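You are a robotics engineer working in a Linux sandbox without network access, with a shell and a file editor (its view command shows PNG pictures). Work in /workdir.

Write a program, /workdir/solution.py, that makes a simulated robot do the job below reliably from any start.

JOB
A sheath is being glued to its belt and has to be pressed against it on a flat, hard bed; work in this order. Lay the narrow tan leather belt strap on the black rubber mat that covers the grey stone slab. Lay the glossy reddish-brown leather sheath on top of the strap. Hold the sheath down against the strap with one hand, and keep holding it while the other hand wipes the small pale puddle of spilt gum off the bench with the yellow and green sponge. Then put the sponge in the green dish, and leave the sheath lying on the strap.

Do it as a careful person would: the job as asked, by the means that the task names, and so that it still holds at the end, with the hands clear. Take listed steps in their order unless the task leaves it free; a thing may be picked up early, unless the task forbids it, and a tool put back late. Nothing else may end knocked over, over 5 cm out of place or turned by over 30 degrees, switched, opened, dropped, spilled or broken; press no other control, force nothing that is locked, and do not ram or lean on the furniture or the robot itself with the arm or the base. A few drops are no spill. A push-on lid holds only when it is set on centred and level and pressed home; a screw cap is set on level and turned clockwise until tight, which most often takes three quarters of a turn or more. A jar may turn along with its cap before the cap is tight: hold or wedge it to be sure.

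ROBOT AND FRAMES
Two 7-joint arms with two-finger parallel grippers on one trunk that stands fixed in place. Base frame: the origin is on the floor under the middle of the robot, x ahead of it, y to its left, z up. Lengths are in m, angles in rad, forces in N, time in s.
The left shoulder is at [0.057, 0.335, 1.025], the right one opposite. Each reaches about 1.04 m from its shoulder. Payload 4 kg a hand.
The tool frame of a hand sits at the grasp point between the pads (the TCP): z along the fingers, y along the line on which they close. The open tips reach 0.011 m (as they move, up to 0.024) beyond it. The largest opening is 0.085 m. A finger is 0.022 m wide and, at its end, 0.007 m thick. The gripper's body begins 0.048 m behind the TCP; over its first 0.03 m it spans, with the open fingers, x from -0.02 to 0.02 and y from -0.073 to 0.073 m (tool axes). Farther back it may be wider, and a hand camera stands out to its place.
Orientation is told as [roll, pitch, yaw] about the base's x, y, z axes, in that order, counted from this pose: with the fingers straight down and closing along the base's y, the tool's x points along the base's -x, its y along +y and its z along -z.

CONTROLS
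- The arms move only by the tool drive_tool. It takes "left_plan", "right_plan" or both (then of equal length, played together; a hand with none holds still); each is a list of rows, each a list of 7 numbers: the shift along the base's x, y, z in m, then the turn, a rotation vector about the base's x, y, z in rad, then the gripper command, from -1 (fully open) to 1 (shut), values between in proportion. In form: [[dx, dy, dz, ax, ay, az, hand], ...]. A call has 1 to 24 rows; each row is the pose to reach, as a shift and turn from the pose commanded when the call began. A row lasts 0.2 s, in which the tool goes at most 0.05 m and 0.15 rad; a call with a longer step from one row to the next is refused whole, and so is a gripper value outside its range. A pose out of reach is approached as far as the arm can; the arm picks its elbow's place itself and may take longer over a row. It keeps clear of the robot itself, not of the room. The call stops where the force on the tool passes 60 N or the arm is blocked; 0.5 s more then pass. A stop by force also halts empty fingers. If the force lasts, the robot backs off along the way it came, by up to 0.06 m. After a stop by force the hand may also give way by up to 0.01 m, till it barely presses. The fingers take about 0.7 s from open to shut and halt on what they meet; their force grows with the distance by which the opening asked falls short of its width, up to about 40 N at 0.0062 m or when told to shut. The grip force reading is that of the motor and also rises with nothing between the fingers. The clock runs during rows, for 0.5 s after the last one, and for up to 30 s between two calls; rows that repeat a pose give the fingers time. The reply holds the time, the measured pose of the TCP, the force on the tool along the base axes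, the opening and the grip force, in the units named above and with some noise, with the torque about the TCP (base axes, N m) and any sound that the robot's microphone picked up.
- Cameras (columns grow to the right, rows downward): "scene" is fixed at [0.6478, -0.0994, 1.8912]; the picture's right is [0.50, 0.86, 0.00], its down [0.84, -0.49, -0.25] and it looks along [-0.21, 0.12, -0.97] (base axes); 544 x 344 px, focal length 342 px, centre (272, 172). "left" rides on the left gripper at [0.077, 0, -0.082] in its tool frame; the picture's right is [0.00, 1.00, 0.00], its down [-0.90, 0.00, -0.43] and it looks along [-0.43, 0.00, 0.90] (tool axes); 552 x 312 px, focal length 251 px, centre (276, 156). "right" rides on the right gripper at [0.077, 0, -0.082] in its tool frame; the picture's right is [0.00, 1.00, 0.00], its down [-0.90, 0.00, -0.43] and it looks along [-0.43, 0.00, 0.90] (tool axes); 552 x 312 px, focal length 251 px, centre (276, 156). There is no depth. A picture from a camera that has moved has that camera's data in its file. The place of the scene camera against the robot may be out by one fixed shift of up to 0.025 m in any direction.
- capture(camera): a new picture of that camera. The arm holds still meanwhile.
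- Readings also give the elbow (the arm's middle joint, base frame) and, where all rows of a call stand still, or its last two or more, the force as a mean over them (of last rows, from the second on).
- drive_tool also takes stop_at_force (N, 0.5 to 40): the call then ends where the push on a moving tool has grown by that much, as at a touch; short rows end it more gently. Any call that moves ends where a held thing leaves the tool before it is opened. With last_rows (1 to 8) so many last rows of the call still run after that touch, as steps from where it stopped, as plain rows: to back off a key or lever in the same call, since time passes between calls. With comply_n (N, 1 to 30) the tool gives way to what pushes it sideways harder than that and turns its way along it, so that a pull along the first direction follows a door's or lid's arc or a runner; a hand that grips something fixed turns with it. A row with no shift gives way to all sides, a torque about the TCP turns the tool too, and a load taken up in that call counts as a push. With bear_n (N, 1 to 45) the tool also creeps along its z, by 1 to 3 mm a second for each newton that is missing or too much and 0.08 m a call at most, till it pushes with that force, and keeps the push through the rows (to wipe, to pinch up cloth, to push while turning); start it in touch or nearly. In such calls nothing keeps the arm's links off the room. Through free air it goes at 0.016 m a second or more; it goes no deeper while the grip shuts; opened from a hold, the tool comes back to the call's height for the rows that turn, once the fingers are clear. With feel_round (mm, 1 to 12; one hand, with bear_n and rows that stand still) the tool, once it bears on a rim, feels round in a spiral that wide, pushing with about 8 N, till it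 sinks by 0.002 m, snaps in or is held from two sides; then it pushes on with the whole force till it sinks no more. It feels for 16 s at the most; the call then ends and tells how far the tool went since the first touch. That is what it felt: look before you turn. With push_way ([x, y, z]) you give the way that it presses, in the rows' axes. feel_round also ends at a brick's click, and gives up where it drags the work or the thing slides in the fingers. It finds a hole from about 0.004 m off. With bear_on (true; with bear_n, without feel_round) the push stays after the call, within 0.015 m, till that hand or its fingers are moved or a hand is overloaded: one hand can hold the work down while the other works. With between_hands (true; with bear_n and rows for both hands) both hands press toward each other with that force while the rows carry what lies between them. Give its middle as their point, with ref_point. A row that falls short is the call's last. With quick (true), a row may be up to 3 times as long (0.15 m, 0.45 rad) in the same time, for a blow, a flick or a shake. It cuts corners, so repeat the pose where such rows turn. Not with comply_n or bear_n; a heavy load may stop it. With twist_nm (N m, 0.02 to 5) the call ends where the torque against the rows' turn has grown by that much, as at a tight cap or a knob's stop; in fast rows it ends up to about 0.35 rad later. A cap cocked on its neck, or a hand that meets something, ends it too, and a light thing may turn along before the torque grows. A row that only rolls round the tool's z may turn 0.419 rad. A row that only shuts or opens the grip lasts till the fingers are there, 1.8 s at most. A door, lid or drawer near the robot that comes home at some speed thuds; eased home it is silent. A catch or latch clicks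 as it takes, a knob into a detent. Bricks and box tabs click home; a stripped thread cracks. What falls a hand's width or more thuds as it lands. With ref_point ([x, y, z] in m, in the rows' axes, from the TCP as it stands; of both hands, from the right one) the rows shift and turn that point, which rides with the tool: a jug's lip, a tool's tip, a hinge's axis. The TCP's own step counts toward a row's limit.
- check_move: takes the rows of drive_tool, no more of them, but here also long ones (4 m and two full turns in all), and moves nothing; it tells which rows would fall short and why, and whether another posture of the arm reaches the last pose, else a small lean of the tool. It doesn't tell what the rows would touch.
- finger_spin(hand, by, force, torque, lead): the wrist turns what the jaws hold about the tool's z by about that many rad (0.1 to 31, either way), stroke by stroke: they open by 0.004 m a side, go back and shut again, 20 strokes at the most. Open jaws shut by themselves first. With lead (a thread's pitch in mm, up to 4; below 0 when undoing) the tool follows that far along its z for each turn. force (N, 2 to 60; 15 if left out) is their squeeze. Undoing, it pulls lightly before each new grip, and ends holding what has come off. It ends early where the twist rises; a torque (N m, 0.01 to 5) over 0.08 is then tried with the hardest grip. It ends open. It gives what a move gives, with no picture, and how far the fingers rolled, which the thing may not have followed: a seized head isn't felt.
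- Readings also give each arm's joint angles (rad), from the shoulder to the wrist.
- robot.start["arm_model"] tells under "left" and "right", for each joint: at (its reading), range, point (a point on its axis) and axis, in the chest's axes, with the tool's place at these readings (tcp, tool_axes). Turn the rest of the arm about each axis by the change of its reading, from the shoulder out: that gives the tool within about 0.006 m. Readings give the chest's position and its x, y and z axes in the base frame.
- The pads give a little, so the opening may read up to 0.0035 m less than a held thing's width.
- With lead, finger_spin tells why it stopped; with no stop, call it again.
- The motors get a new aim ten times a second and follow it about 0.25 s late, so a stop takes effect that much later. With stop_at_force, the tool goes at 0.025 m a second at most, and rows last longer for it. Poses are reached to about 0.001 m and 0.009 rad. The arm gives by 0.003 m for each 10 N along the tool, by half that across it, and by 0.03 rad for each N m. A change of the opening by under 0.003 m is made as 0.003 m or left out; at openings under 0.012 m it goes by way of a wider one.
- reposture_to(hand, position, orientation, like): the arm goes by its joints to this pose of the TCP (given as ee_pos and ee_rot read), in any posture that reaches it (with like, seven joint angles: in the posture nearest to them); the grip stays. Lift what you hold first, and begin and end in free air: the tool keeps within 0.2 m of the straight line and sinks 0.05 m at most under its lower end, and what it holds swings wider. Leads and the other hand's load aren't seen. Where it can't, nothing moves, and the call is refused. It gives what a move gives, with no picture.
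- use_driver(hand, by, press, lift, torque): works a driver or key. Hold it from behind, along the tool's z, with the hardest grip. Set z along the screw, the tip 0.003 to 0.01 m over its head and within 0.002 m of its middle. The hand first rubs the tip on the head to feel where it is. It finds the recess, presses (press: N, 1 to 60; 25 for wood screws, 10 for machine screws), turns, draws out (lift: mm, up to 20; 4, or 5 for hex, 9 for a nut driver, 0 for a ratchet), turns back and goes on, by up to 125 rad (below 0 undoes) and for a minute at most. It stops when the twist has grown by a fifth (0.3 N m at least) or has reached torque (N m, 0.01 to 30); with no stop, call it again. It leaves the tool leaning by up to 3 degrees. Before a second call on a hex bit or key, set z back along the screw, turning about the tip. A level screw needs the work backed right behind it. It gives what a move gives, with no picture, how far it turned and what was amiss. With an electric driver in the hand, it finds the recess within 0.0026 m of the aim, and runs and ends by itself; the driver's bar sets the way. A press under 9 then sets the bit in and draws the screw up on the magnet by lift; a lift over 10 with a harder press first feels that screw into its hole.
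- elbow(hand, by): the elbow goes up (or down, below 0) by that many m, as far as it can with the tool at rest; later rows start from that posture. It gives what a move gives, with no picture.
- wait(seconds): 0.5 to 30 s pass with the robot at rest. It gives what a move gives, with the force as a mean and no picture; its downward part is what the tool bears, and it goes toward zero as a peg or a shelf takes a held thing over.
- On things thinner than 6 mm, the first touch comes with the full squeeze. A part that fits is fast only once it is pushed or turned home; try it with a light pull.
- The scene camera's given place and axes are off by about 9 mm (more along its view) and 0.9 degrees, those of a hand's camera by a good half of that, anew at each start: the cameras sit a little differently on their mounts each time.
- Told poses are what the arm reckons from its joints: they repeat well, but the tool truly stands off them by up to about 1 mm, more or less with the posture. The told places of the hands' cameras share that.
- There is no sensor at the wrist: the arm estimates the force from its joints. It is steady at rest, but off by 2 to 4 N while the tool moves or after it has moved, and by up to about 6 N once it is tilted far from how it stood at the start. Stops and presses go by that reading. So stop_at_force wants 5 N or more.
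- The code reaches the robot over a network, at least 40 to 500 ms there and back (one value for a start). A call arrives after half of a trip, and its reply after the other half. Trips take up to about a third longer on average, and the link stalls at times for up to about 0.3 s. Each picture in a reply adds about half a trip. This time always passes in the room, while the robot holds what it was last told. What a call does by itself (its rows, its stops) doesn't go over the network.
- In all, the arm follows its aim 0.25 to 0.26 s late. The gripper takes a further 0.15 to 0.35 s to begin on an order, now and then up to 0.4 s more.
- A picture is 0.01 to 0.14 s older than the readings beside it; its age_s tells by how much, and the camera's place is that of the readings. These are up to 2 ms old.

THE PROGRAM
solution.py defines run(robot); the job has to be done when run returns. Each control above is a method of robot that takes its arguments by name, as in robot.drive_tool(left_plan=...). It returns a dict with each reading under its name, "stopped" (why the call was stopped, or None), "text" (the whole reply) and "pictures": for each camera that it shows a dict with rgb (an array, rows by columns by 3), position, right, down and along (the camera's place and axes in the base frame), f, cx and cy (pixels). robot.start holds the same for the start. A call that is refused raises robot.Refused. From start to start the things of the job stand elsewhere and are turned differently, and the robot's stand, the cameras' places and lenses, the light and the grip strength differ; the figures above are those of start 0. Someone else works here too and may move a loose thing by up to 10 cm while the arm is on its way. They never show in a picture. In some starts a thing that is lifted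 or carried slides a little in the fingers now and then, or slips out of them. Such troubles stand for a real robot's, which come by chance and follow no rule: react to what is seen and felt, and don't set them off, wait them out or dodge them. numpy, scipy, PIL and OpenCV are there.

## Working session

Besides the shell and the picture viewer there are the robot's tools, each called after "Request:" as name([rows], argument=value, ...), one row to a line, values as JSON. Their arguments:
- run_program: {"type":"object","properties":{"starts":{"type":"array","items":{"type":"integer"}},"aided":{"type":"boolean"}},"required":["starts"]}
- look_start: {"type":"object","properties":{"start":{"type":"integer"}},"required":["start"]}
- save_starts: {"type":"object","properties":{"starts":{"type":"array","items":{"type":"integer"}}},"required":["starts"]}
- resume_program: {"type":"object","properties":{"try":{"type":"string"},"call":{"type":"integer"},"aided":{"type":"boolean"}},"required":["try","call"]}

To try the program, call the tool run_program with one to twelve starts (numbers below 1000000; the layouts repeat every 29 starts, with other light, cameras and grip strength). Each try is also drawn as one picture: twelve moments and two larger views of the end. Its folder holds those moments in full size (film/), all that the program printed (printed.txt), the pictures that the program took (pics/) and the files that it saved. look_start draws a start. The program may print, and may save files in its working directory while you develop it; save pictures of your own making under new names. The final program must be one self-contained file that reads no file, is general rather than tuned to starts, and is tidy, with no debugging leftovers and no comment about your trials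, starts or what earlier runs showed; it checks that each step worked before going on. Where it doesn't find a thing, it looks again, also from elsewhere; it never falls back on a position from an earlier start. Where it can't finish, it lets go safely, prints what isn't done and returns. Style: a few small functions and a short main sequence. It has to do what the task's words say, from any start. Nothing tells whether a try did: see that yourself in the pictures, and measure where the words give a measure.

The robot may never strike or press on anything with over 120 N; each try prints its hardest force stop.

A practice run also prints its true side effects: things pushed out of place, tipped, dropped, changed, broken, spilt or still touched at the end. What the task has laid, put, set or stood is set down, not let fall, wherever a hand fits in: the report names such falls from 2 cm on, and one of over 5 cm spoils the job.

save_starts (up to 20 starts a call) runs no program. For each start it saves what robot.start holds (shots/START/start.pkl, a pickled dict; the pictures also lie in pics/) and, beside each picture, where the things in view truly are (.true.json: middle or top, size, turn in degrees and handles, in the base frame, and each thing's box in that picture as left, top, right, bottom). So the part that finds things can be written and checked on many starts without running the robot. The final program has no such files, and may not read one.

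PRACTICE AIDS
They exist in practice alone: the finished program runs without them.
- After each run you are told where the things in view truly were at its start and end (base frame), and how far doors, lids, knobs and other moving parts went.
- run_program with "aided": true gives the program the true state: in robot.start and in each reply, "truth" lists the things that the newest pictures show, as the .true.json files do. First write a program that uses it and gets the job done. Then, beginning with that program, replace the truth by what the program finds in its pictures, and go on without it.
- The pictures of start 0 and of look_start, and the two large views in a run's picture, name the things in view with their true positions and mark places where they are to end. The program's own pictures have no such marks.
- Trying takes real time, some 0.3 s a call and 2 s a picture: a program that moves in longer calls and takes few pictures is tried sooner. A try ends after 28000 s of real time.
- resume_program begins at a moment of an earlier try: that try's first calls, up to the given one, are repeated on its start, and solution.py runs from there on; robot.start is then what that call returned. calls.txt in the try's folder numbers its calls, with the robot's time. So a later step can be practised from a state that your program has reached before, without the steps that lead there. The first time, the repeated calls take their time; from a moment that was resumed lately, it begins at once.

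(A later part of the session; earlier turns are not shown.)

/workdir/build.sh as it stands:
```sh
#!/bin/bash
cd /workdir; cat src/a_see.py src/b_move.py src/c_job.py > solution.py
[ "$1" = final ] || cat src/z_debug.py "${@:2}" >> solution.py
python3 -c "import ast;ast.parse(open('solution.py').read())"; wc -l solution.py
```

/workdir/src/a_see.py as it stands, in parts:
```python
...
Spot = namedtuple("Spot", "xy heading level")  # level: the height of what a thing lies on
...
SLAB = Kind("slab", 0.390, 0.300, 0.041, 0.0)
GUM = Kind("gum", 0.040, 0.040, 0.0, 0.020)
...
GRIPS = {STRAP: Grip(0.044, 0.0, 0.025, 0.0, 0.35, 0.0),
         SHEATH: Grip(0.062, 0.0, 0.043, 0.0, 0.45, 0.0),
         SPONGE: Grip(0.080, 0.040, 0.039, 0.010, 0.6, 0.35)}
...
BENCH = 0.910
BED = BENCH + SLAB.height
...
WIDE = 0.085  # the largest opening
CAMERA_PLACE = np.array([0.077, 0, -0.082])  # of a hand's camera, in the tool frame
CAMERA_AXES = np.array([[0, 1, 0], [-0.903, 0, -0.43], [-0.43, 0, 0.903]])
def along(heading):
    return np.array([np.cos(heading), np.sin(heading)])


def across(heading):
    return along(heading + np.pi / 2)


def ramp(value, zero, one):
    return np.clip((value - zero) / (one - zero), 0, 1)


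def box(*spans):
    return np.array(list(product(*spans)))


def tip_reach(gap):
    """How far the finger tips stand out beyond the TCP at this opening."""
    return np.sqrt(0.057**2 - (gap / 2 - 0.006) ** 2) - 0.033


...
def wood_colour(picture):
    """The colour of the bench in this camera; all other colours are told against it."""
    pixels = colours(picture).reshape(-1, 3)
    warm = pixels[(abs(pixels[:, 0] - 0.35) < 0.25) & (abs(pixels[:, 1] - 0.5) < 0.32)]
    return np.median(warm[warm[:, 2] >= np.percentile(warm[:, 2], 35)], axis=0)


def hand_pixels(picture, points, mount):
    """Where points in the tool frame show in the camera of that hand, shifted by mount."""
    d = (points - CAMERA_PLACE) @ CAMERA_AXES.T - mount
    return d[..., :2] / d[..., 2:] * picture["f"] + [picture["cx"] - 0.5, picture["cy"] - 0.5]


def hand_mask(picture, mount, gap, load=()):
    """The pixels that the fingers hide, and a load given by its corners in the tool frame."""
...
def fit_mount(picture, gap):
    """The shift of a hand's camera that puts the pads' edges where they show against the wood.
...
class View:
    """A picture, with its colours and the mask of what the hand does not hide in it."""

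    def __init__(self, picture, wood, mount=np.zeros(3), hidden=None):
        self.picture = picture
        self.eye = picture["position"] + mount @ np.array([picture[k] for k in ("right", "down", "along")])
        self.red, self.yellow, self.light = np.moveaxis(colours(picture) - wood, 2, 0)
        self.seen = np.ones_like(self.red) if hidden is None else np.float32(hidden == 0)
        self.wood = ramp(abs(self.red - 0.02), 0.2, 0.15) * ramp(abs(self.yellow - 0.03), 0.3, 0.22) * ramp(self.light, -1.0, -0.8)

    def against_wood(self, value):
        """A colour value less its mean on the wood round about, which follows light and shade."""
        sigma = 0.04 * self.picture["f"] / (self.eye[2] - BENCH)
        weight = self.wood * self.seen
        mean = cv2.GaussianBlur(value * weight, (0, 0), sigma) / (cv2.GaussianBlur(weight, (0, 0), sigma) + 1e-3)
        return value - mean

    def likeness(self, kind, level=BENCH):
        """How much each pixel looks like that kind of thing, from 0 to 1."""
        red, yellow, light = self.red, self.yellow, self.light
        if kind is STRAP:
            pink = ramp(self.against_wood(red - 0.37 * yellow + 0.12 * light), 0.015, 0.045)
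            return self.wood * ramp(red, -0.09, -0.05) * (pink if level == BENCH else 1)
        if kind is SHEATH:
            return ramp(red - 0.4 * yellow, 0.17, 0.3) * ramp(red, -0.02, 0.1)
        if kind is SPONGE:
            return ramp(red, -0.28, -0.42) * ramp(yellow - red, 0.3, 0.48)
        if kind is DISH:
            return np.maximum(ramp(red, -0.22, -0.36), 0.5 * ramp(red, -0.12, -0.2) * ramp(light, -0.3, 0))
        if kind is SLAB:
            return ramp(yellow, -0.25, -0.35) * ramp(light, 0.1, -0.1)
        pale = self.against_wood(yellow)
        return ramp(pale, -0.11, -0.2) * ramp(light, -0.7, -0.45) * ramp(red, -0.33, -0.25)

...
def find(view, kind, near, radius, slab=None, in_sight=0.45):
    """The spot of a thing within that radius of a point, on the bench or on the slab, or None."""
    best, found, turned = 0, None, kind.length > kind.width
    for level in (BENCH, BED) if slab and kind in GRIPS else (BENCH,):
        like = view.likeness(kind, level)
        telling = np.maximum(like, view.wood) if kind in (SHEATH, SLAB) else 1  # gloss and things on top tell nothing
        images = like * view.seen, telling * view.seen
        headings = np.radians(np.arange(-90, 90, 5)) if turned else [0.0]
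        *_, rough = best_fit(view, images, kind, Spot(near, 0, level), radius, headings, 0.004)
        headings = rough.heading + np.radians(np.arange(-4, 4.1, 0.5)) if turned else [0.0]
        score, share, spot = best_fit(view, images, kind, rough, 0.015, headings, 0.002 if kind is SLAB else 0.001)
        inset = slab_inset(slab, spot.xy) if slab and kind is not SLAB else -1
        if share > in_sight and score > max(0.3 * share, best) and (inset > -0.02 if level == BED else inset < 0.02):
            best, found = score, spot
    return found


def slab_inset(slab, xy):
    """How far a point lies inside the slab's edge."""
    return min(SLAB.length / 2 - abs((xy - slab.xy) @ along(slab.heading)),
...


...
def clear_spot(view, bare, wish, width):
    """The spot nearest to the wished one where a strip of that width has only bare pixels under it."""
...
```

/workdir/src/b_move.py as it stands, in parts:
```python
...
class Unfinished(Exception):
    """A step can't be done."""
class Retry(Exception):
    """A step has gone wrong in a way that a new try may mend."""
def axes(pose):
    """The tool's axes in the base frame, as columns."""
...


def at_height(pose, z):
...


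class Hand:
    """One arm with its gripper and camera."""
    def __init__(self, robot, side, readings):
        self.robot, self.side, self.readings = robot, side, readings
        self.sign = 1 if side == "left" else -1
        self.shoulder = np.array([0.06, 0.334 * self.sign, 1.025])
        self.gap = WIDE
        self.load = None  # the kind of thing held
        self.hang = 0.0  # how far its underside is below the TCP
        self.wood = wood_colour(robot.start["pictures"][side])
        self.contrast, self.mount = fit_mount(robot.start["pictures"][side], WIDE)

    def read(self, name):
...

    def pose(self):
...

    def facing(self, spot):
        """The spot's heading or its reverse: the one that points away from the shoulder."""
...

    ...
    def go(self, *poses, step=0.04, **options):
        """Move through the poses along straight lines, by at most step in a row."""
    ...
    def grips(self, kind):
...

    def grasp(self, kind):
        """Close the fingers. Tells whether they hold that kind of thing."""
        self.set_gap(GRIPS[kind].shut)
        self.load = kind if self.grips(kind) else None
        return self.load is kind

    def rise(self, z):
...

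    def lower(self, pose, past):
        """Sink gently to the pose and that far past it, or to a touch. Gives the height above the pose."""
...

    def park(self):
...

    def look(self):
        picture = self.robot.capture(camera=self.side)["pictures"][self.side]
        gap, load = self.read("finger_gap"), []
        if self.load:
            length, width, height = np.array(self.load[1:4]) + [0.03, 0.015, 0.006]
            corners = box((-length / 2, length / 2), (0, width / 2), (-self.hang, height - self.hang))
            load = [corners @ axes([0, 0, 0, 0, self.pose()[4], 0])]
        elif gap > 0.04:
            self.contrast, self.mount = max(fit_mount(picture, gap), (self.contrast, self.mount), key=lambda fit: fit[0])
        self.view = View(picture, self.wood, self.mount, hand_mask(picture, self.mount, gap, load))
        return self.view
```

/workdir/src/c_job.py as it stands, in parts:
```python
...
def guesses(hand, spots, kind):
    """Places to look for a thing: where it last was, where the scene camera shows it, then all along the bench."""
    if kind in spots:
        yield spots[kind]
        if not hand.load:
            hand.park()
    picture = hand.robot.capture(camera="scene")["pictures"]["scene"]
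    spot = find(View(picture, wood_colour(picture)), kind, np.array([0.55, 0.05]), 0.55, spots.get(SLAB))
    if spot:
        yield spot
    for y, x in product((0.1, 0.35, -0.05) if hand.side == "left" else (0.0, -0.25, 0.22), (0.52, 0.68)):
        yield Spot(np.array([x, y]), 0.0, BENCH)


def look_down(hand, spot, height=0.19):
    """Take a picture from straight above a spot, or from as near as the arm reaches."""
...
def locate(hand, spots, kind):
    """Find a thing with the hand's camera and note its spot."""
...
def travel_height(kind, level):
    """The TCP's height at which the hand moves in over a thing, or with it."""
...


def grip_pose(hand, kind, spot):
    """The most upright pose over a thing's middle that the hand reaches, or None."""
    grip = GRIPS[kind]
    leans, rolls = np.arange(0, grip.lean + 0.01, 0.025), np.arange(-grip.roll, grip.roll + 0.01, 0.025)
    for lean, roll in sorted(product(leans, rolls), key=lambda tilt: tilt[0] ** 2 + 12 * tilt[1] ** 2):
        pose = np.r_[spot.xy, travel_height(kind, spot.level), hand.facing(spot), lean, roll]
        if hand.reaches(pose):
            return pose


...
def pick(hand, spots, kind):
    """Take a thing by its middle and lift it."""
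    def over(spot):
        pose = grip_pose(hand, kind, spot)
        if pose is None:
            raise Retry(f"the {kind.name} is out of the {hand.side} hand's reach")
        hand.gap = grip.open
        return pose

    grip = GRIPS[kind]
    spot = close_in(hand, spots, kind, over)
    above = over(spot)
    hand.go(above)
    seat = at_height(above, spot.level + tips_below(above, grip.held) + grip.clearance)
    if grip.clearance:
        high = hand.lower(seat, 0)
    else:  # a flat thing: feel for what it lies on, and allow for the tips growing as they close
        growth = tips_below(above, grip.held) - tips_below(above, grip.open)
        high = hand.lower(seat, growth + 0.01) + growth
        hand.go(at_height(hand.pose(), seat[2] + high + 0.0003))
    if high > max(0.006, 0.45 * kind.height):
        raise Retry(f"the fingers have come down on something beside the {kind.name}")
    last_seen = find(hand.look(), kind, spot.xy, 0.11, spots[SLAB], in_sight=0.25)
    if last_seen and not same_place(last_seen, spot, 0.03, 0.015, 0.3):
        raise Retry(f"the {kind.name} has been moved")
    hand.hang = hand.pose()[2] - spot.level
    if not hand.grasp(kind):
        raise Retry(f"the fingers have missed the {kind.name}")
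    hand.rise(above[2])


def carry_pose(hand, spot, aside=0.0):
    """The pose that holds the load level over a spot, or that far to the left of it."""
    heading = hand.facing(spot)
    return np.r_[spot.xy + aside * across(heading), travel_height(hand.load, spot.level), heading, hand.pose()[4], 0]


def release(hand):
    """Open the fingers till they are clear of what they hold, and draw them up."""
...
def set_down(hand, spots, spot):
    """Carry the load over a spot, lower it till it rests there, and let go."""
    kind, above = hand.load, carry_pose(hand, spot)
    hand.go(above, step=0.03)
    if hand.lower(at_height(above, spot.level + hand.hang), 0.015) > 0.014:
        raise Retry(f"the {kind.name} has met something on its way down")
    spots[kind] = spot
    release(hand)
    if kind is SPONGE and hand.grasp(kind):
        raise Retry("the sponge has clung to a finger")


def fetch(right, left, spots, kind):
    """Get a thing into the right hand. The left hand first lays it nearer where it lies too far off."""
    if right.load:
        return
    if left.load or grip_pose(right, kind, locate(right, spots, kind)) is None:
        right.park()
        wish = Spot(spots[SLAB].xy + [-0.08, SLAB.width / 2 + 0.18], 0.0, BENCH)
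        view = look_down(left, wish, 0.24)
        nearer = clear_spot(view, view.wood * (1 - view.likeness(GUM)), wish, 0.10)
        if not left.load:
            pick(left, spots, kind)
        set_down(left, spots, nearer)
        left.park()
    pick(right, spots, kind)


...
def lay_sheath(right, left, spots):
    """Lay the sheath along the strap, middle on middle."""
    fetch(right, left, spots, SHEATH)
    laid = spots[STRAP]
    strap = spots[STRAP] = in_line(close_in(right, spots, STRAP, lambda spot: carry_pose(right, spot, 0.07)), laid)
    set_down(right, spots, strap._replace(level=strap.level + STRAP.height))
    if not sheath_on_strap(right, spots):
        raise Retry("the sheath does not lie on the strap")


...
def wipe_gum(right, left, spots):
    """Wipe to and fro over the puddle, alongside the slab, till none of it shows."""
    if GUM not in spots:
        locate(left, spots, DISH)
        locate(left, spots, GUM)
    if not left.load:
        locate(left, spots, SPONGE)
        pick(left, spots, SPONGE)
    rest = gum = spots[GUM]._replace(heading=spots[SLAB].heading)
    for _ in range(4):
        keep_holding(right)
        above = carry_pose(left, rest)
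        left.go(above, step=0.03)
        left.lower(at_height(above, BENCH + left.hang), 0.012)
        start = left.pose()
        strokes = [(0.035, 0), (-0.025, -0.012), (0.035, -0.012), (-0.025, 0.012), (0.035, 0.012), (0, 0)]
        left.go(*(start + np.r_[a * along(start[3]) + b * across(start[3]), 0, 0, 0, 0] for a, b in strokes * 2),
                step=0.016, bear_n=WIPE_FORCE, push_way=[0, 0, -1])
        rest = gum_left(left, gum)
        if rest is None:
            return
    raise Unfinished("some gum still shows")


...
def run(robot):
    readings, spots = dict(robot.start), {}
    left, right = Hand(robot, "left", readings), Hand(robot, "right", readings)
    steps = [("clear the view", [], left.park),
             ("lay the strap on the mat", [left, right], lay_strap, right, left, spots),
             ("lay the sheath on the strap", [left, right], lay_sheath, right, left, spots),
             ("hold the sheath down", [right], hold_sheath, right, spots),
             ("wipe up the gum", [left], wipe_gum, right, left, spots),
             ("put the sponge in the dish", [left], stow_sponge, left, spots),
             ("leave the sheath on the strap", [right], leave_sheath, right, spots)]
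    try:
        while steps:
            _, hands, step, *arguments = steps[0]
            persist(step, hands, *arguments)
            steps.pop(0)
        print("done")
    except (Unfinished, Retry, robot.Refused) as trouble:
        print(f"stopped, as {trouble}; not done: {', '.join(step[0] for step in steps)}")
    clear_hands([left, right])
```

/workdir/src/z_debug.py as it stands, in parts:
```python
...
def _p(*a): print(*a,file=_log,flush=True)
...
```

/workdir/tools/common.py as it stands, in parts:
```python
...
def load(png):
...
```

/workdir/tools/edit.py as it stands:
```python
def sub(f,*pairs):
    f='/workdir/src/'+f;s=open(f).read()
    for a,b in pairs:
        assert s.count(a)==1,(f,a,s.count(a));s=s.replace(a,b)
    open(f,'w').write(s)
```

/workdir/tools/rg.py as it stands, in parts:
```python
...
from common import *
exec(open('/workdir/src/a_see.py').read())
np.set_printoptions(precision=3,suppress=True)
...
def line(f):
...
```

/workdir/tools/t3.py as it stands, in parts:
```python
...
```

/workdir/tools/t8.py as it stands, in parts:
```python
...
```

View /workdir/view/a.png

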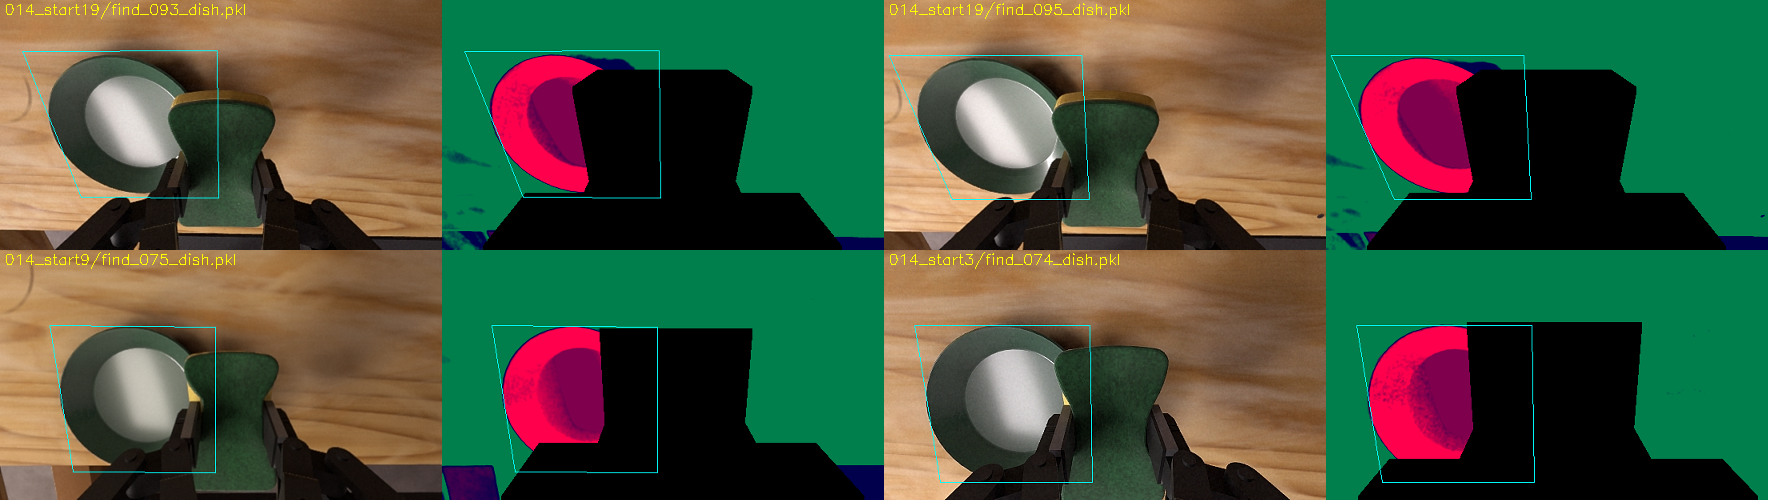

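```bash
cd /workdir && cat > /tmp/dbg.py <<'E'
import sys,glob;sys.argv=['x'];sys.path.insert(0,'/workdir/tools')
exec(open('/workdir/tools/rg.py').read().split("if __name__")[0])
for f in sorted(glob.glob('runs/014_start19/find*pkl')):
    d=pickle.load(open(f,'rb'))
    if len(d['args'])>2: print(line(f),d['args'][2])
d=pickle.load(open('runs/014_start19/find_068_dish.pkl','rb'));p=d['args'][0]
ims=[]
for m in (d['args'][2],np.array([0,-.002,-.02]),np.zeros(3)):
    a=cv2.resize(p['rgb'][:,:,::-1],None,fx=3,fy=3,interpolation=cv2.INTER_CUBIC)
    y,tip=.0425,tip_reach(.085)
    c=np.array([[0.011, y + 0.007, tip - 0.01], [0.011, y + 0.007, tip], [0.011, y, tip],[-0.011, y, tip], [-0.011, y, tip - 0.032]])
    for s in(-1,1):cv2.polylines(a,[np.int32((hand_pixels(p,c*[1,s,1],m)+.5)*3)],False,(255,255,0),1)
    ims.append(a[500:900,300:1400])
cv2.imwrite('view/a.png',np.vstack(ims))
E
python3 /tmp/dbg.py
```

```text
014_start19/find_006_slab.pkl              hand  q0.97/0.78   11.0    1.9   0.5 [-0.002 -0.003  0.005]
014_start19/find_009_strap.pkl             hand  q0.89/1.00    5.0    0.0   0.0 [ 0.001 -0.003  0.01 ]
014_start19/find_011_strap.pkl             hand  q0.89/0.96    7.0   -0.0   0.5 [ 0.001 -0.003  0.01 ]
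014_start19/find_015_strap.pkl             hand  q0.83/0.67    7.0    0.0   0.0 [ 0.001 -0.003  0.01 ]
014_start19/find_023_strap.pkl             hand  q0.98/1.00    4.0    1.0   1.0 [ 0.001 -0.003  0.01 ]
014_start19/find_026_sheath.pkl            hand  q0.89/0.86    7.4   -2.1   0.0 [ 0.001 -0.003  0.01 ]
014_start19/find_031_sheath.pkl            hand  q0.79/0.82   13.4   -0.9  -1.0 [ 0.    -0.002 -0.011]
014_start19/find_036_sheath.pkl            hand  q0.83/0.68   13.4   -2.2   0.5 [ 0.    -0.002 -0.011]
014_start19/find_046_sheath.pkl            hand  q0.84/0.83   13.0    0.0   0.0 [ 0.001 -0.003  0.01 ]
014_start19/find_051_sheath.pkl            hand  q0.94/0.63   13.0   -0.3   1.5 [ 0.001 -0.003  0.01 ]
014_start19/find_055_strap.pkl             hand  q1.00/0.60    4.1    0.9   1.0 [ 0.001 -0.003  0.01 ]
014_start19/find_061_sheath.pkl            hand  q0.96/0.86    7.0   -2.2   1.0 [ 0.001 -0.003  0.01 ]
014_start19/find_068_dish.pkl              hand  q0.75/1.00   -1.0   -1.0   0.0 [ 0.    -0.002 -0.011]
014_start19/find_071_gum.pkl               hand  q0.78/1.00 found [ 0.    -0.002 -0.011]
014_start19/find_074_sponge.pkl            hand  q0.97/1.00    0.4   -0.7  -0.4 [ 0.    -0.002 -0.011]
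014_start19/find_076_sponge.pkl            hand  q0.89/1.00    2.4   -0.7   0.1 [ 0.    -0.002 -0.011]
014_start19/find_079_sponge.pkl            hand  q0.49/0.99    6.3   -1.7   2.6 [ 0.    -0.002 -0.011]
014_start19/find_093_dish.pkl              hand  q0.52/0.53    2.0  -13.0   0.0 [ 0.    -0.002 -0.011]
014_start19/find_095_dish.pkl              hand  q0.51/0.63    1.0  -13.0   0.0 [ 0.    -0.002 -0.011]
014_start19/find_104_dish.pkl              hand  q0.48/1.00    1.0   -1.0   0.0 [ 0.    -0.002 -0.011]
014_start19/find_104_sponge.pkl            hand  q0.92/1.00    1.0    1.1  -0.9 [ 0.    -0.002 -0.011]
014_start19/find_107_sheath.pkl            hand  q0.96/0.86    6.0   -2.2   1.5 [ 0.001 -0.003  0.01 ]
```

View /workdir/view/a.png

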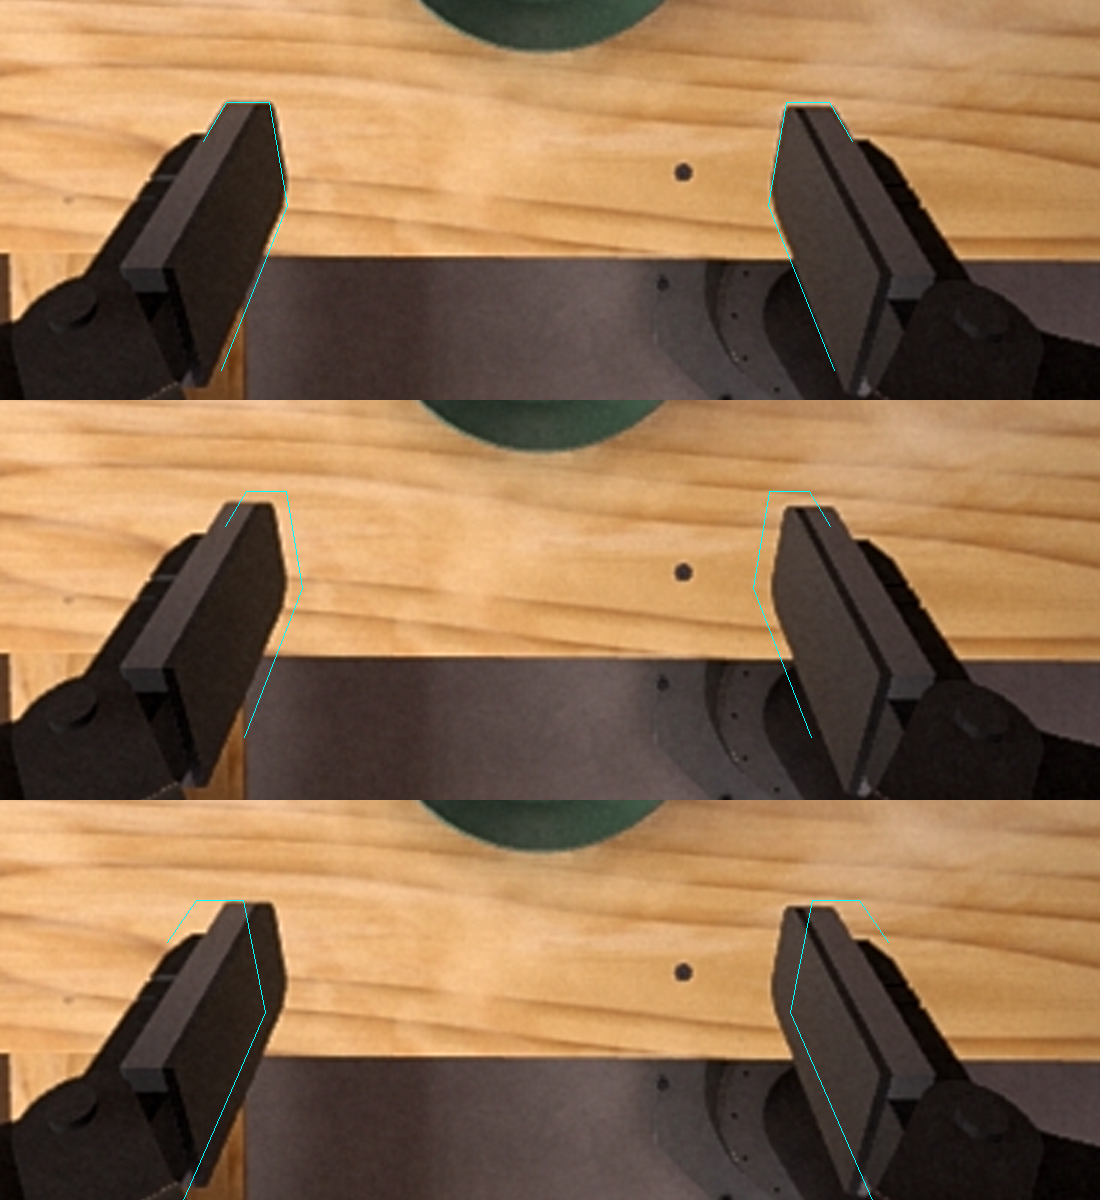

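```bash
cd /workdir && cat > /tmp/dbg.py <<'E'
import sys,glob;sys.argv=['x'];sys.path.insert(0,'/workdir/tools')
exec(open('/workdir/tools/rg.py').read().split("if __name__")[0])
np.set_printoptions(precision=4,suppress=True,linewidth=200)
for s in range(0,29):
    st=pickle.load(open(f'shots/{s}/start.pkl','rb'));o=''
    for side in('left','right'):
        R=Rotation.from_euler('xyz',st[side+'_ee_rot']).as_matrix()@np.diag([-1,1,-1]);p=st['pictures'][side]
        c,m=fit_mount(p,.085)
        o+='%s %s f%.0f m%s c%.2f | '%((p['position']-np.array(st[side+'_ee_pos']))@R,p['along']@R,p['f'],m*1000,c)
    print(s,o)
E
python3 /tmp/dbg.py
```

```text
0 [ 0.0761  0.0005 -0.0828] [-0.4297 -0.      0.9031] f251 m[ 3.3 -2.7  2.1] c0.37 | [ 0.0765 -0.0002 -0.0815] [-0.4301  0.0019  0.9028] f251 m[ 4.2 -4.5 -5.1] c0.32 | 
1 [ 0.0765  0.0003 -0.0828] [-0.4303 -0.0015  0.9027] f251 m[ 5.1 -3.3  5.7] c0.49 | [ 0.0763  0.0003 -0.0812] [-0.4309 -0.0006  0.9024] f251 m[-6.3 -6.   6.3] c0.23 | 
2 [ 0.0765 -0.0006 -0.083 ] [-0.4292 -0.0022  0.9032] f251 m[ 0.  -2.1  4.2] c0.22 | [ 0.0769 -0.0009 -0.0814] [-0.4284 -0.002   0.9036] f251 m[-0.6 -0.9 -0. ] c0.37 | 
3 [ 0.0761 -0.0005 -0.0835] [-0.4288  0.0011  0.9034] f251 m[-3.9 -2.1  5.7] c0.47 | [ 0.0768 -0.0004 -0.0811] [-0.4304  0.0002  0.9026] f251 m[-1.5 -1.5 -3.6] c0.31 | 
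4 [ 0.0764 -0.0002 -0.083 ] [-0.43   -0.0002  0.9028] f251 m[-3.3 -2.1  4.5] c0.47 | [ 0.0764 -0.0004 -0.0811] [-0.4298  0.0003  0.903 ] f251 m[-5.1 -0.6  1.8] c0.34 | 
5 [ 0.0765 -0.0001 -0.0826] [-0.4311  0.001   0.9023] f251 m[-3.3  0.9 -1.5] c0.57 | [ 0.0767 -0.0004 -0.0814] [-0.4305  0.001   0.9026] f251 m[-3.  -1.8 -0.6] c0.36 | 
6 [ 0.0773 -0.0001 -0.0833] [-0.4316  0.0028  0.9021] f251 m[ 0.9  1.8 -2.1] c0.43 | [ 0.0772  0.0002 -0.081 ] [-0.4316  0.0031  0.9021] f251 m[-3.6 -1.2  3. ] c0.27 | 
7 [ 0.0767  0.0007 -0.0831] [-0.4318  0.0004  0.902 ] f251 m[ 0.3 -2.7  6. ] c0.40 | [ 0.0765  0.0002 -0.081 ] [-0.4317  0.0011  0.902 ] f251 m[ 3.9 -3.3 -6.3] c0.31 | 
8 [ 0.0777  0.0003 -0.0831] [-0.4282 -0.0007  0.9037] f251 m[ 0.   3.3 -4.5] c0.51 | [ 0.0773  0.0005 -0.0813] [-0.4289 -0.      0.9034] f251 m[-0.6  1.5  0. ] c0.27 | 
9 [ 0.0764 -0.0004 -0.0804] [-0.4308  0.0024  0.9024] f251 m[-6.9 -2.1 -9.6] c0.42 | [ 0.0773 -0.0001 -0.0813] [-0.4307  0.001   0.9025] f251 m[-0.6 -2.7 -5.7] c0.33 | 
10 [ 0.0773 -0.0003 -0.0829] [-0.4284  0.0005  0.9036] f251 m[2.4 4.8 0.6] c0.50 | [ 0.0773 -0.0001 -0.0813] [-0.4286  0.001   0.9036] f251 m[ 0.6 -3.3  4.5] c0.28 | 
11 [ 0.0768 -0.0003 -0.0828] [-0.4313  0.0025  0.9023] f251 m[-3.   0.   4.8] c0.31 | [ 0.077  -0.0003 -0.0811] [-0.4312  0.0022  0.9022] f251 m[-9.3 -4.2 -2.1] c0.24 | 
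12 [ 0.0766 -0.0008 -0.0828] [-0.4291  0.0005  0.9032] f251 m[-0.3  0.3  6.3] c0.52 | [ 0.0773 -0.0005 -0.0812] [-0.4305 -0.0019  0.9026] f251 m[-3.6  1.5  0.3] c0.27 | 
13 [ 0.0774 -0.0001 -0.0832] [-0.4299 -0.0012  0.9029] f251 m[-3.  -0.9  5.4] c0.40 | [ 0.0774  0.0003 -0.0815] [-0.4311 -0.0005  0.9023] f251 m[-5.4  0.3 -0.6] c0.31 | 
14 [ 0.0766 -0.0005 -0.0831] [-0.4303  0.0005  0.9027] f251 m[-5.7 -0.3  3. ] c0.41 | [ 0.0774 -0.0006 -0.0812] [-0.431   0.0016  0.9023] f251 m[-0.9 -3.  -0. ] c0.32 | 
15 [ 0.0762 -0.0003 -0.0831] [-0.4313 -0.002   0.9022] f251 m[-1.5 -1.8  2.1] c0.40 | [ 0.0768 -0.0008 -0.0812] [-0.4313 -0.0018  0.9022] f251 m[-8.4 -1.2  3.3] c0.33 | 
16 [ 0.0776  0.0003 -0.0829] [-0.4299 -0.0019  0.9029] f251 m[0.6 0.9 1.2] c0.39 | [ 0.0772  0.0003 -0.0814] [-0.4297 -0.0009  0.9029] f251 m[ 1.5 -4.8 -4.8] c0.31 | 
17 [ 0.0772 -0.0005 -0.0826] [-0.4302  0.0009  0.9028] f251 m[-1.8 -2.7 -5.4] c0.51 | [ 0.078  -0.0003 -0.0809] [-0.43    0.0007  0.9028] f251 m[-2.4  4.8 -1.2] c0.23 | 
18 [ 0.0764 -0.0001 -0.0827] [-0.4315 -0.0022  0.9022] f251 m[2.7 5.1 0.3] c0.31 | [ 0.0768 -0.0005 -0.0811] [-0.4315 -0.0007  0.9021] f251 m[-6.6  0.6 -2.7] c0.29 | 
19 [ 0.0743  0.0003 -0.0755] [-0.4313 -0.0008  0.9022] f251 m[-3.  -0.3 -1.8] c0.30 | [ 0.0772  0.0003 -0.0814] [-0.4308  0.0004  0.9025] f251 m[-1.8 -3.3  5.4] c0.36 | 
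20 [ 0.0763  0.0003 -0.0831] [-0.4297  0.001   0.903 ] f251 m[ 1.5  0.3 -3.3] c0.30 | [ 0.0763 -0.0001 -0.0811] [-0.4291  0.0007  0.9033] f251 m[ 4.8 -4.8 -0.6] c0.32 | 
21 [ 0.0764  0.0002 -0.0826] [-0.43   -0.0007  0.9029] f251 m[0.9 0.3 3. ] c0.47 | [ 0.0766 -0.0004 -0.081 ] [-0.4301 -0.0003  0.9027] f251 m[-2.4 -5.7 -4.5] c0.34 | 
22 [ 0.0773  0.0006 -0.0829] [-0.4313 -0.0019  0.9021] f251 m[-3.3 -2.4 -3.9] c0.38 | [ 0.0768  0.0004 -0.0811] [-0.4316 -0.0012  0.9021] f251 m[-3.6 -1.2 -1.2] c0.37 | 
23 [ 0.0767  0.0004 -0.0831] [-0.4298  0.0007  0.9029] f251 m[ 0.3 -6.6 -4.2] c0.39 | [ 0.0747  0.0005 -0.0774] [-0.4289  0.0001  0.9035] f251 m[ 3.6  5.1 -4.8] c0.27 | 
24 [ 0.0775  0.0002 -0.0828] [-0.4317 -0.0014  0.902 ] f251 m[ 4.2 -5.4 -1.2] c0.36 | [ 0.0775  0.0003 -0.0813] [-0.4316 -0.0001  0.9021] f251 m[-0.9  0.3 -5.7] c0.34 | 
25 [ 0.078  -0.0001 -0.0822] [-0.4285  0.0006  0.9035] f251 m[ 1.2  5.4 -1.2] c0.46 | [ 0.0773 -0.0001 -0.0812] [-0.4298  0.0005  0.9029] f251 m[ 1.2  0.3 -3.9] c0.37 | 
26 [ 0.0774 -0.0003 -0.0834] [-0.429   0.0001  0.9034] f251 m[ 0.3  0.3 -3.9] c0.23 | [ 0.0775  0.     -0.0812] [-0.429  -0.0004  0.9033] f251 m[-0.6 -3.  -1.2] c0.30 | 
27 [ 0.0771 -0.0005 -0.0827] [-0.4308 -0.0003  0.9024] f251 m[ 2.7 -9.  -1.8] c0.37 | [ 0.0769 -0.0004 -0.0815] [-0.4309  0.001   0.9024] f251 m[-1.8  1.5 -0.9] c0.27 | 
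28 [ 0.0773 -0.0005 -0.0831] [-0.4305 -0.0006  0.9025] f251 m[-3.6 -0.3  4.2] c0.36 | [ 0.0767 -0.0003 -0.0799] [-0.4308 -0.0012  0.9025] f251 m[ 3.6 -6.3 -4.8] c0.25 | 
```

```bash
cd /workdir && ls runs/014_start15 | grep -v pkl; head -c 1500 runs/014_start15/printed.txt; sed -n 1,12p runs/014_start15/calls.txt | cut -c1-250; python3 - <<'E'
import json,numpy as np
for s in range(29):
    T={t['name']:t for t in json.load(open(f'/workdir/shots/{s}/pics/000_scene.true.json'))} if isinstance(json.load(open(f'/workdir/shots/{s}/pics/000_scene.true.json')),list) else None
    if T is None: print(json.load(open(f'/workdir/shots/{s}/pics/000_scene.true.json')).keys());break
    c=np.array(T['granite slab']['centre'][:2]);o=''
    for n in ('leather strap','russet sheath','sponge','green dish'):
        t=T.get(n)
        if t:
            if 'yaw' in t:h=t['yaw']
            else:
                q=np.array(t['corners']);e=max(q[1]-q[0],q[2]-q[1],key=lambda v:np.hypot(*v[:2]));h=np.degrees(np.arctan2(e[1],e[0]))
            o+='%s %5.2f %5.2f %4.0f | '%(n[-6:],*(np.array(t['centre'][:2])-c),(h+90)%180-90)
    print(s,c,o)
E
```

```text
calls.txt
film
film.png
log.txt
pics
printed.txt
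solution.py
trying again: the fingers have come down on something beside the sheath
trying again: the sheath has slipped from the fingers
trying again: the sheath has slipped from the fingers
trying again: the fingers have come down on something beside the sheath
trying again: the fingers have come down on something beside the sheath
trying again: the fingers have come down on something beside the sheath
trying again: the fingers have come down on something beside the sheath
stopped, as too many tries have failed; not done: lay the sheath on the strap, hold the sheath down, wipe up the gum, put the sponge in the dish, leave the sheath on the strap
1 5.3 s drive_tool
2 6.6 s drive_tool
3 6.8 s capture
4 13.0 s drive_tool
5 14.9 s drive_tool
6 15.1 s capture
7 16.1 s capture
8 21.2 s drive_tool
9 21.4 s capture
10 24.6 s drive_tool
11 24.8 s capture
12 26.9 s drive_tool
dict_keys(['time_s', 'things'])
```

View /workdir/start0/pics/000_scene.png

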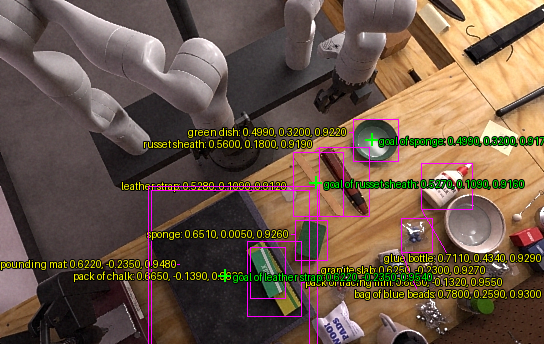

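```bash
cd /workdir && cp -r src /tmp/src_014 && python3 - <<'E'
import sys;sys.path.insert(0,'tools')
from edit import sub
sub('a_see.py',
("""    def __init__(self, picture, wood, mount=np.zeros(3), hidden=None):
        self.picture = picture
        self.eye = picture["position"] + mount @ np.array([picture[k] for k in ("right", "down", "along")])
""","""    def __init__(self, picture, wood, eye, hidden=None):
        self.picture, self.eye = picture, eye
"""),
("""    def against_wood(self, value):
        \"\"\"A colour value less its mean on the wood round about, which follows light and shade.\"\"\"
        sigma = 0.04 * self.picture["f"] / (self.eye[2] - BENCH)
        weight = self.wood * self.seen
        mean = cv2.GaussianBlur(value * weight, (0, 0), sigma) / (cv2.GaussianBlur(weight, (0, 0), sigma) + 1e-3)
        return value - mean
""","""    def round_about(self, value, weight):
        \"\"\"The weighted mean of a value within a few centimetres of each pixel.\"\"\"
        sigma = 0.04 * self.picture["f"] / (self.eye[2] - BENCH)
        return cv2.GaussianBlur(value * weight, (0, 0), sigma) / (cv2.GaussianBlur(weight, (0, 0), sigma) + 1e-3)

    def against_wood(self, value):
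        \"\"\"A colour value less its mean on the wood round about, which follows light and shade.\"\"\"
        return value - self.round_about(value, self.wood * self.seen)
"""),
("""            return self.wood * ramp(red, -0.09, -0.05) * (pink if level == BENCH else 1)
""","""            alone = ramp(self.round_about(self.wood, self.seen), 0.6, 0.5) if level == BED else 0
            return self.wood * ramp(red, -0.09, -0.05) * np.maximum(pink, alone)
"""),
("(inset > -0.02 if level == BED else inset < 0.02)","(inset > 0 if level == BED else inset < 0.02)"),
)
sub('b_move.py',
("""        self.hang = 0.0  # how far its underside is below the TCP
""","""        self.hang = 0.0  # how far its underside is below the TCP
        self.ahead = 0.0  # how far its middle is ahead of the TCP
        self.misses = 0  # grasps that have failed in a row
"""),
("""        self.load = kind if self.grips(kind) else None
""","""        self.load = kind if self.grips(kind) else None
        self.misses = 0 if self.load else self.misses + 1
"""),
("""        picture = self.robot.capture(camera=self.side)["pictures"][self.side]
        gap, load = self.read("finger_gap"), []
""","""        self.readings.update(self.robot.capture(camera=self.side))
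        picture, gap, load = self.readings["pictures"][self.side], self.read("finger_gap"), []
"""),
("box((-length / 2, length / 2), (0, width / 2)","box((self.ahead - length / 2, self.ahead + length / 2), (0, width / 2)"),
("""        self.view = View(picture, self.wood, self.mount, hand_mask(picture, self.mount, gap, load))
""","""        eye = self.read("ee_pos") + axes(self.pose()) @ (CAMERA_PLACE + self.mount @ CAMERA_AXES)
        self.view = View(picture, self.wood, eye, hand_mask(picture, self.mount, gap, load))
"""),
)
sub('c_job.py',
("find(View(picture, wood_colour(picture)), kind","find(View(picture, wood_colour(picture), picture[\"position\"]), kind"),
("""        pose = grip_pose(hand, kind, spot)
        if pose is None:""","""        pose = grip_pose(hand, kind, spot._replace(xy=spot.xy - hand.ahead * along(hand.facing(spot))))
        if pose is None:"""),
("""    \"\"\"Take a thing by its middle and lift it.\"\"\"""","""    \"\"\"Take a thing by its middle, or after a miss nearer to one end, and lift it.\"\"\""""),
("""    grip = GRIPS[kind]
    spot = close_in""","""    grip = GRIPS[kind]
    hand.ahead = kind.length * (0, 0.25, -0.25)[hand.misses % 3]
    spot = close_in"""),
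("""        high = hand.lower(seat, 0)
    else:""","""        hand.lower(seat, 0)
    else:"""),
("""    if high > max(0.006, 0.45 * kind.height):
        raise Retry(f"the fingers have come down on something beside the {kind.name}")
""",""),
("""    hand.rise(above[2])


def carry_pose""","""    hand.rise(carry_pose(hand, spot)[2])


def carry_pose"""),
("""    heading = hand.facing(spot)
    return np.r_[spot.xy + aside * across(heading), travel_height(hand.load, spot.level), heading, hand.pose()[4], 0]
""","""    heading = hand.facing(spot)
    xy = spot.xy + aside * across(heading) - hand.ahead * along(heading)
    z = travel_height(hand.load, spot.level) + max(hand.hang - 0.04, 0)
    return np.r_[xy, z, heading, hand.pose()[4], 0]
"""),
("hand.lower(at_height(above, spot.level + hand.hang), 0.015) > 0.014","hand.lower(at_height(above, spot.level + hand.hang), max(0.015, hand.hang - 0.02)) > 0.014"),
("""def fetch(right, left, spots, kind):
    \"\"\"Get a thing into the right hand. The left hand first lays it nearer where it lies too far off.\"\"\"
    if right.load:
        return
    if left.load or grip_pose(right, kind, locate(right, spots, kind)) is None:
        right.park()
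        wish = Spot(spots[SLAB].xy + [-0.08, SLAB.width / 2 + 0.18], 0.0, BENCH)
        view = look_down(left, wish, 0.24)
        nearer = clear_spot(view, view.wood * (1 - view.likeness(GUM)), wish, 0.10)
        if not left.load:
            pick(left, spots, kind)
        set_down(left, spots, nearer)
        left.park()
    pick(right, spots, kind)
""","""def lay_nearer(left, spots, kind):
    \"\"\"With the left hand, lay a thing on bare bench near the slab.\"\"\"
    wish = Spot(spots[SLAB].xy + [-0.08, SLAB.width / 2 + 0.18], 0.0, BENCH)
    view = look_down(left, wish, 0.24)
    nearer = clear_spot(view, view.wood * (1 - view.likeness(GUM)), wish, 0.10)
    if not left.load:
        pick(left, spots, kind)
    set_down(left, spots, nearer)
    left.park()


def fetch(right, left, spots, kind):
    \"\"\"Bring a thing over the mat in the right hand: end first, in front of what lies at the mat's side.\"\"\"
    if not right.load:
        if left.load or grip_pose(right, kind, locate(right, spots, kind)) is None:
            right.park()
            lay_nearer(left, spots, kind)
        pick(right, spots, kind)
    slab = spots[SLAB]
    if slab_inset(slab, right.pose()[:2]) < 0:
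        gate = np.array([-0.08, (SLAB.width + kind.length) / 2])
        outside = carry_pose(right, Spot(slab.xy + gate, slab.heading + np.pi / 2, BED))
        right.go(outside, outside - [0, gate[1], 0, 0, 0, 0], step=0.03)
"""),
("carry_pose(right, spot, 0.07)","carry_pose(right, spot, -0.07)"),
("""    raise Unfinished("some gum still shows")""","""    print("not done in full: some gum still shows")"""),
("""        print("done")
""",""),
)
E
grep -n "misses" src/*.py; grep -n "View(" tools/*.py
```

```text
src/b_move.py:33:        self.misses = 0  # grasps that have failed in a row
src/b_move.py:103:        self.misses = 0 if self.load else self.misses + 1
src/c_job.py:86:    hand.ahead = kind.length * (0, 0.25, -0.25)[hand.misses % 3]
tools/rg.py:11:    d=pickle.load(open(f,'rb'));v=View(*d['args']);k=K[d['kind']];fits.clear()
tools/t3.py:15:    T=truth(s);p=load(f'/workdir/shots/{s}/pics/000_scene.png');v=View(p,wood_colour(p));o='%2d'%s
tools/t4.py:11:    if side=='scene': return View(p,wood_colour(p))
tools/t4.py:13:    return View(p,wood_colour(p0),m,hand_mask(p,m,gap,load_))
tools/t5.py:5:    p=load(f);v=View(p,w,m);c=np.array([0.521,0.018])
tools/t6.py:5:    p=load('runs/'+f+'.png');v=View(p,w,m);c=np.array(c)
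tools/t7.py:5:        p=load(f'shots/{s}/pics/000_{cam}.png');v=View(p,wood_colour(p))
tools/t7.py:23:        p=load(f);v=View(p,w);c=np.array(T['sponge']['centre'][:2])
tools/t8.py:9:    T=truth(s);p=load(f'shots/{s}/pics/000_scene.png');v=View(p,wood_colour(p));o='%2d'%s
```

```bash
cd /workdir && python3 - <<'E'
import sys;sys.path.insert(0,'tools')
from edit import sub
sub('b_move.py',("""        self.misses = 0 if self.load else self.misses + 1
""",""))
sub('c_job.py',("""    if not hand.grasp(kind):
        raise Retry(f"the fingers have missed the {kind.name}")
""","""    hand.misses = 0 if hand.grasp(kind) else hand.misses + 1
    if hand.misses:
        raise Retry(f"the fingers have missed the {kind.name}")
"""))
s=open('tools/rg.py').read()
s=s.replace("d=pickle.load(open(f,'rb'));v=View(*d['args']);","""d=pickle.load(open(f,'rb'));a=list(d['args'])
    if len(a)==2:a.append(np.zeros(3))
    if np.linalg.norm(a[2])<.1:a[2]=a[0]['position']+a[2]@np.array([a[0][k] for k in('right','down','along')])
    v=View(*a);""")
open('tools/rg.py','w').write(s)
for f in('tools/t8.py','tools/t3.py'):
    s=open(f).read().replace("View(p,wood_colour(p))","View(p,wood_colour(p),p['position'])");open(f,'w').write(s)
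E
cat > src/x_drop.py <<'E'
# development only: let go of the load on purpose somewhere along the carry, to practise picking it up again
_drive=Hand.drive;_st={}
def _d(s,path,**o):
    if 'rng' not in _st:
        _st['rng']=np.random.default_rng(int(abs(s.robot.start['pictures']['scene']['rgb'].astype(int).sum())));_st['left']={k:_DROPS[k.name] for k in GRIPS}
    if not s.load: _st['n']=None
    elif _st['left'][s.load] and 'stop_at_force' not in o and 'bear_n' not in o:
        if _st.get('n') is None: _st['n']=int(_st['rng'].integers(*_SPAN[s.load.name]))
        if len(path)>_st['n']:
            k=_st['n'];_st['left'][s.load]-=1;_st['n']=None
            if k>0:_drive(s,path[:k],**o)
            _p('   DROP',s.load.name,s.pose());s.gap=min(WIDE,GRIPS[s.load].held+0.03)
            return _drive(s,(path[k:k+2]+[path[min(k+1,len(path)-1)]]*3),**o)
        _st['n']-=len(path)
    return _drive(s,path,**o)
Hand.drive=_d
_DROPS={'strap':2,'sheath':2,'sponge':1};_SPAN={'strap':(5,32),'sheath':(5,32),'sponge':(4,30)}
E
python3 tools/rg.py runs/014_*/find*strap.pkl | awk '{print}' | cut -c5-
```

```text
start14/find_007_strap.pkl             scene q0.84/1.00   19.2  -19.9  -0.5
start14/find_009_strap.pkl             hand  q0.85/1.00    3.0   -1.0   0.0
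start14/find_011_strap.pkl             hand  q0.86/0.94    7.0   -1.0   0.0
start14/find_016_strap.pkl             hand  q0.78/0.64    7.0   -1.0   0.0
start14/find_024_strap.pkl             hand  q0.98/1.00   10.9   -4.2  -2.0
start14/find_026_strap.pkl             hand  q0.97/1.00   10.6    0.3   0.5
start14/find_028_strap.pkl             hand  q0.98/0.93    6.6   -0.8   0.0
start14/find_032_strap.pkl             hand  q0.91/0.69    6.6    1.1   1.0
start14/find_040_strap.pkl             hand  q0.98/1.00    2.0   -0.9   0.0
start14/find_053_strap.pkl             hand  q0.98/0.60    2.0    0.1   0.0
start15/find_007_strap.pkl             scene q0.78/1.00   10.9   -6.1   0.5
start15/find_009_strap.pkl             hand  q0.84/1.00    3.0   -2.0   0.0
start15/find_011_strap.pkl             hand  q0.85/0.90    8.0   -2.0   0.0
start15/find_015_strap.pkl             hand  q0.76/0.71    8.0   -2.0   0.0
start15/find_023_strap.pkl             hand  q0.97/1.00    3.0   -1.0   0.5
start16/find_009_strap.pkl             scene q0.87/1.00    8.4  -46.9  -0.5
start16/find_011_strap.pkl             hand  q0.85/1.00    1.0    2.0   0.0
start16/find_013_strap.pkl             hand  q0.87/0.97    5.0    1.0   0.0
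start16/find_017_strap.pkl             hand  q0.81/0.73    5.0    1.0  -0.5
start16/find_025_strap.pkl             hand  q0.84/1.00    1.3    1.9  -0.5
start16/find_027_strap.pkl             hand  q0.80/1.00    1.3    1.9  -0.5
start16/find_031_strap.pkl             hand  q0.73/0.72    1.3    0.9   0.0
start16/find_039_strap.pkl             hand  q0.98/1.00    1.9    4.1   0.5
start16/find_071_strap.pkl             hand  q0.97/0.64    1.9    2.1   0.0
start19/find_007_strap.pkl             scene q0.81/1.00  -10.0    4.0   0.0
start19/find_009_strap.pkl             hand  q0.89/1.00    5.0    0.0   0.0
start19/find_011_strap.pkl             hand  q0.89/0.96    7.0   -0.0   0.5
start19/find_015_strap.pkl             hand  q0.83/0.67    7.0    0.0   0.0
start19/find_023_strap.pkl             hand  q0.98/1.00    4.0    1.0   1.0
start19/find_055_strap.pkl             hand  q0.76/0.59    4.0    1.0   0.5
start21/find_007_strap.pkl             scene q0.83/1.00    3.3   13.9  -1.0
start21/find_009_strap.pkl             hand  q0.87/1.00    3.0    0.9   0.0
start21/find_011_strap.pkl             hand  q0.83/1.00    3.0    0.9   0.0
start21/find_016_strap.pkl             hand  q0.82/0.71    3.0   -0.1   0.5
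start21/find_024_strap.pkl             hand  q0.98/1.00    3.0    1.0   0.5
start21/find_037_strap.pkl             hand  q0.99/0.59    2.1    2.0   1.0
start24/find_007_strap.pkl             scene q0.73/1.00   -6.6  -15.2  -1.5
start24/find_009_strap.pkl             hand  q0.85/1.00    4.1   -2.0  -0.5
start24/find_011_strap.pkl             hand  q0.79/1.00    4.0   -1.0   0.0
start24/find_015_strap.pkl             hand  q0.70/0.73    4.0    0.0  -0.5
start24/find_023_strap.pkl             hand  q0.04/0.16 NONE
start24/find_025_strap.pkl             scene q0.88/1.00   -7.4  -29.3  -1.5
start24/find_027_strap.pkl             hand  q0.98/1.00    3.3   -1.7  -0.5
start24/find_029_strap.pkl             hand  q0.98/0.90    7.3   -0.6  -0.5
start24/find_038_strap.pkl             hand  q0.98/1.00    3.3   -1.7  -0.5
start24/find_040_strap.pkl             hand  q0.97/0.92    5.3    0.2   0.0
start24/find_049_strap.pkl             hand  q0.98/1.00    3.5   -1.7  -0.5
start24/find_051_strap.pkl             hand  q0.97/0.91    5.4   -0.7   0.0
start24/find_060_strap.pkl             hand  q0.98/1.00    4.4   -1.7  -0.5
start24/find_062_strap.pkl             hand  q0.97/0.92    5.4   -0.7   0.0
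start24/find_071_strap.pkl             hand  q0.98/1.00    3.4   -1.7   0.0
start24/find_073_strap.pkl             hand  q0.98/0.91    7.4    0.4   0.0
start24/find_082_strap.pkl             hand  q0.98/1.00    3.6   -2.7  -0.5
start24/find_084_strap.pkl             hand  q0.98/0.90    7.4   -0.6   0.0
start3/find_007_strap.pkl              scene q0.83/1.00    9.9   15.1  -0.5
start3/find_009_strap.pkl              hand  q0.84/1.00    2.0   -1.0   0.0
start3/find_011_strap.pkl              hand  q0.84/0.93    6.0   -1.0   0.5
start3/find_015_strap.pkl              hand  q0.77/0.78    6.0    0.0   0.0
start3/find_023_strap.pkl              hand  q0.98/1.00    3.0   -1.0   0.0
start3/find_037_strap.pkl              hand  q0.88/0.62    3.0   -0.0   0.5
start9/find_007_strap.pkl              scene q0.82/1.00   -3.8  -18.0  -0.5
start9/find_009_strap.pkl              hand  q0.86/1.00    1.0    1.0   0.5
start9/find_011_strap.pkl              hand  q0.84/0.92    6.0   -0.0   0.5
start9/find_015_strap.pkl              hand  q0.75/0.76    6.0   -0.0   0.5
start9/find_023_strap.pkl              hand  q0.98/1.00    2.0   -0.0   1.0
start9/find_037_strap.pkl              hand  q0.91/0.63    2.0    0.9   1.0
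```

```bash
cd /workdir && ./build.sh dev src/x_drop.py
```

```text
754 solution.py
```

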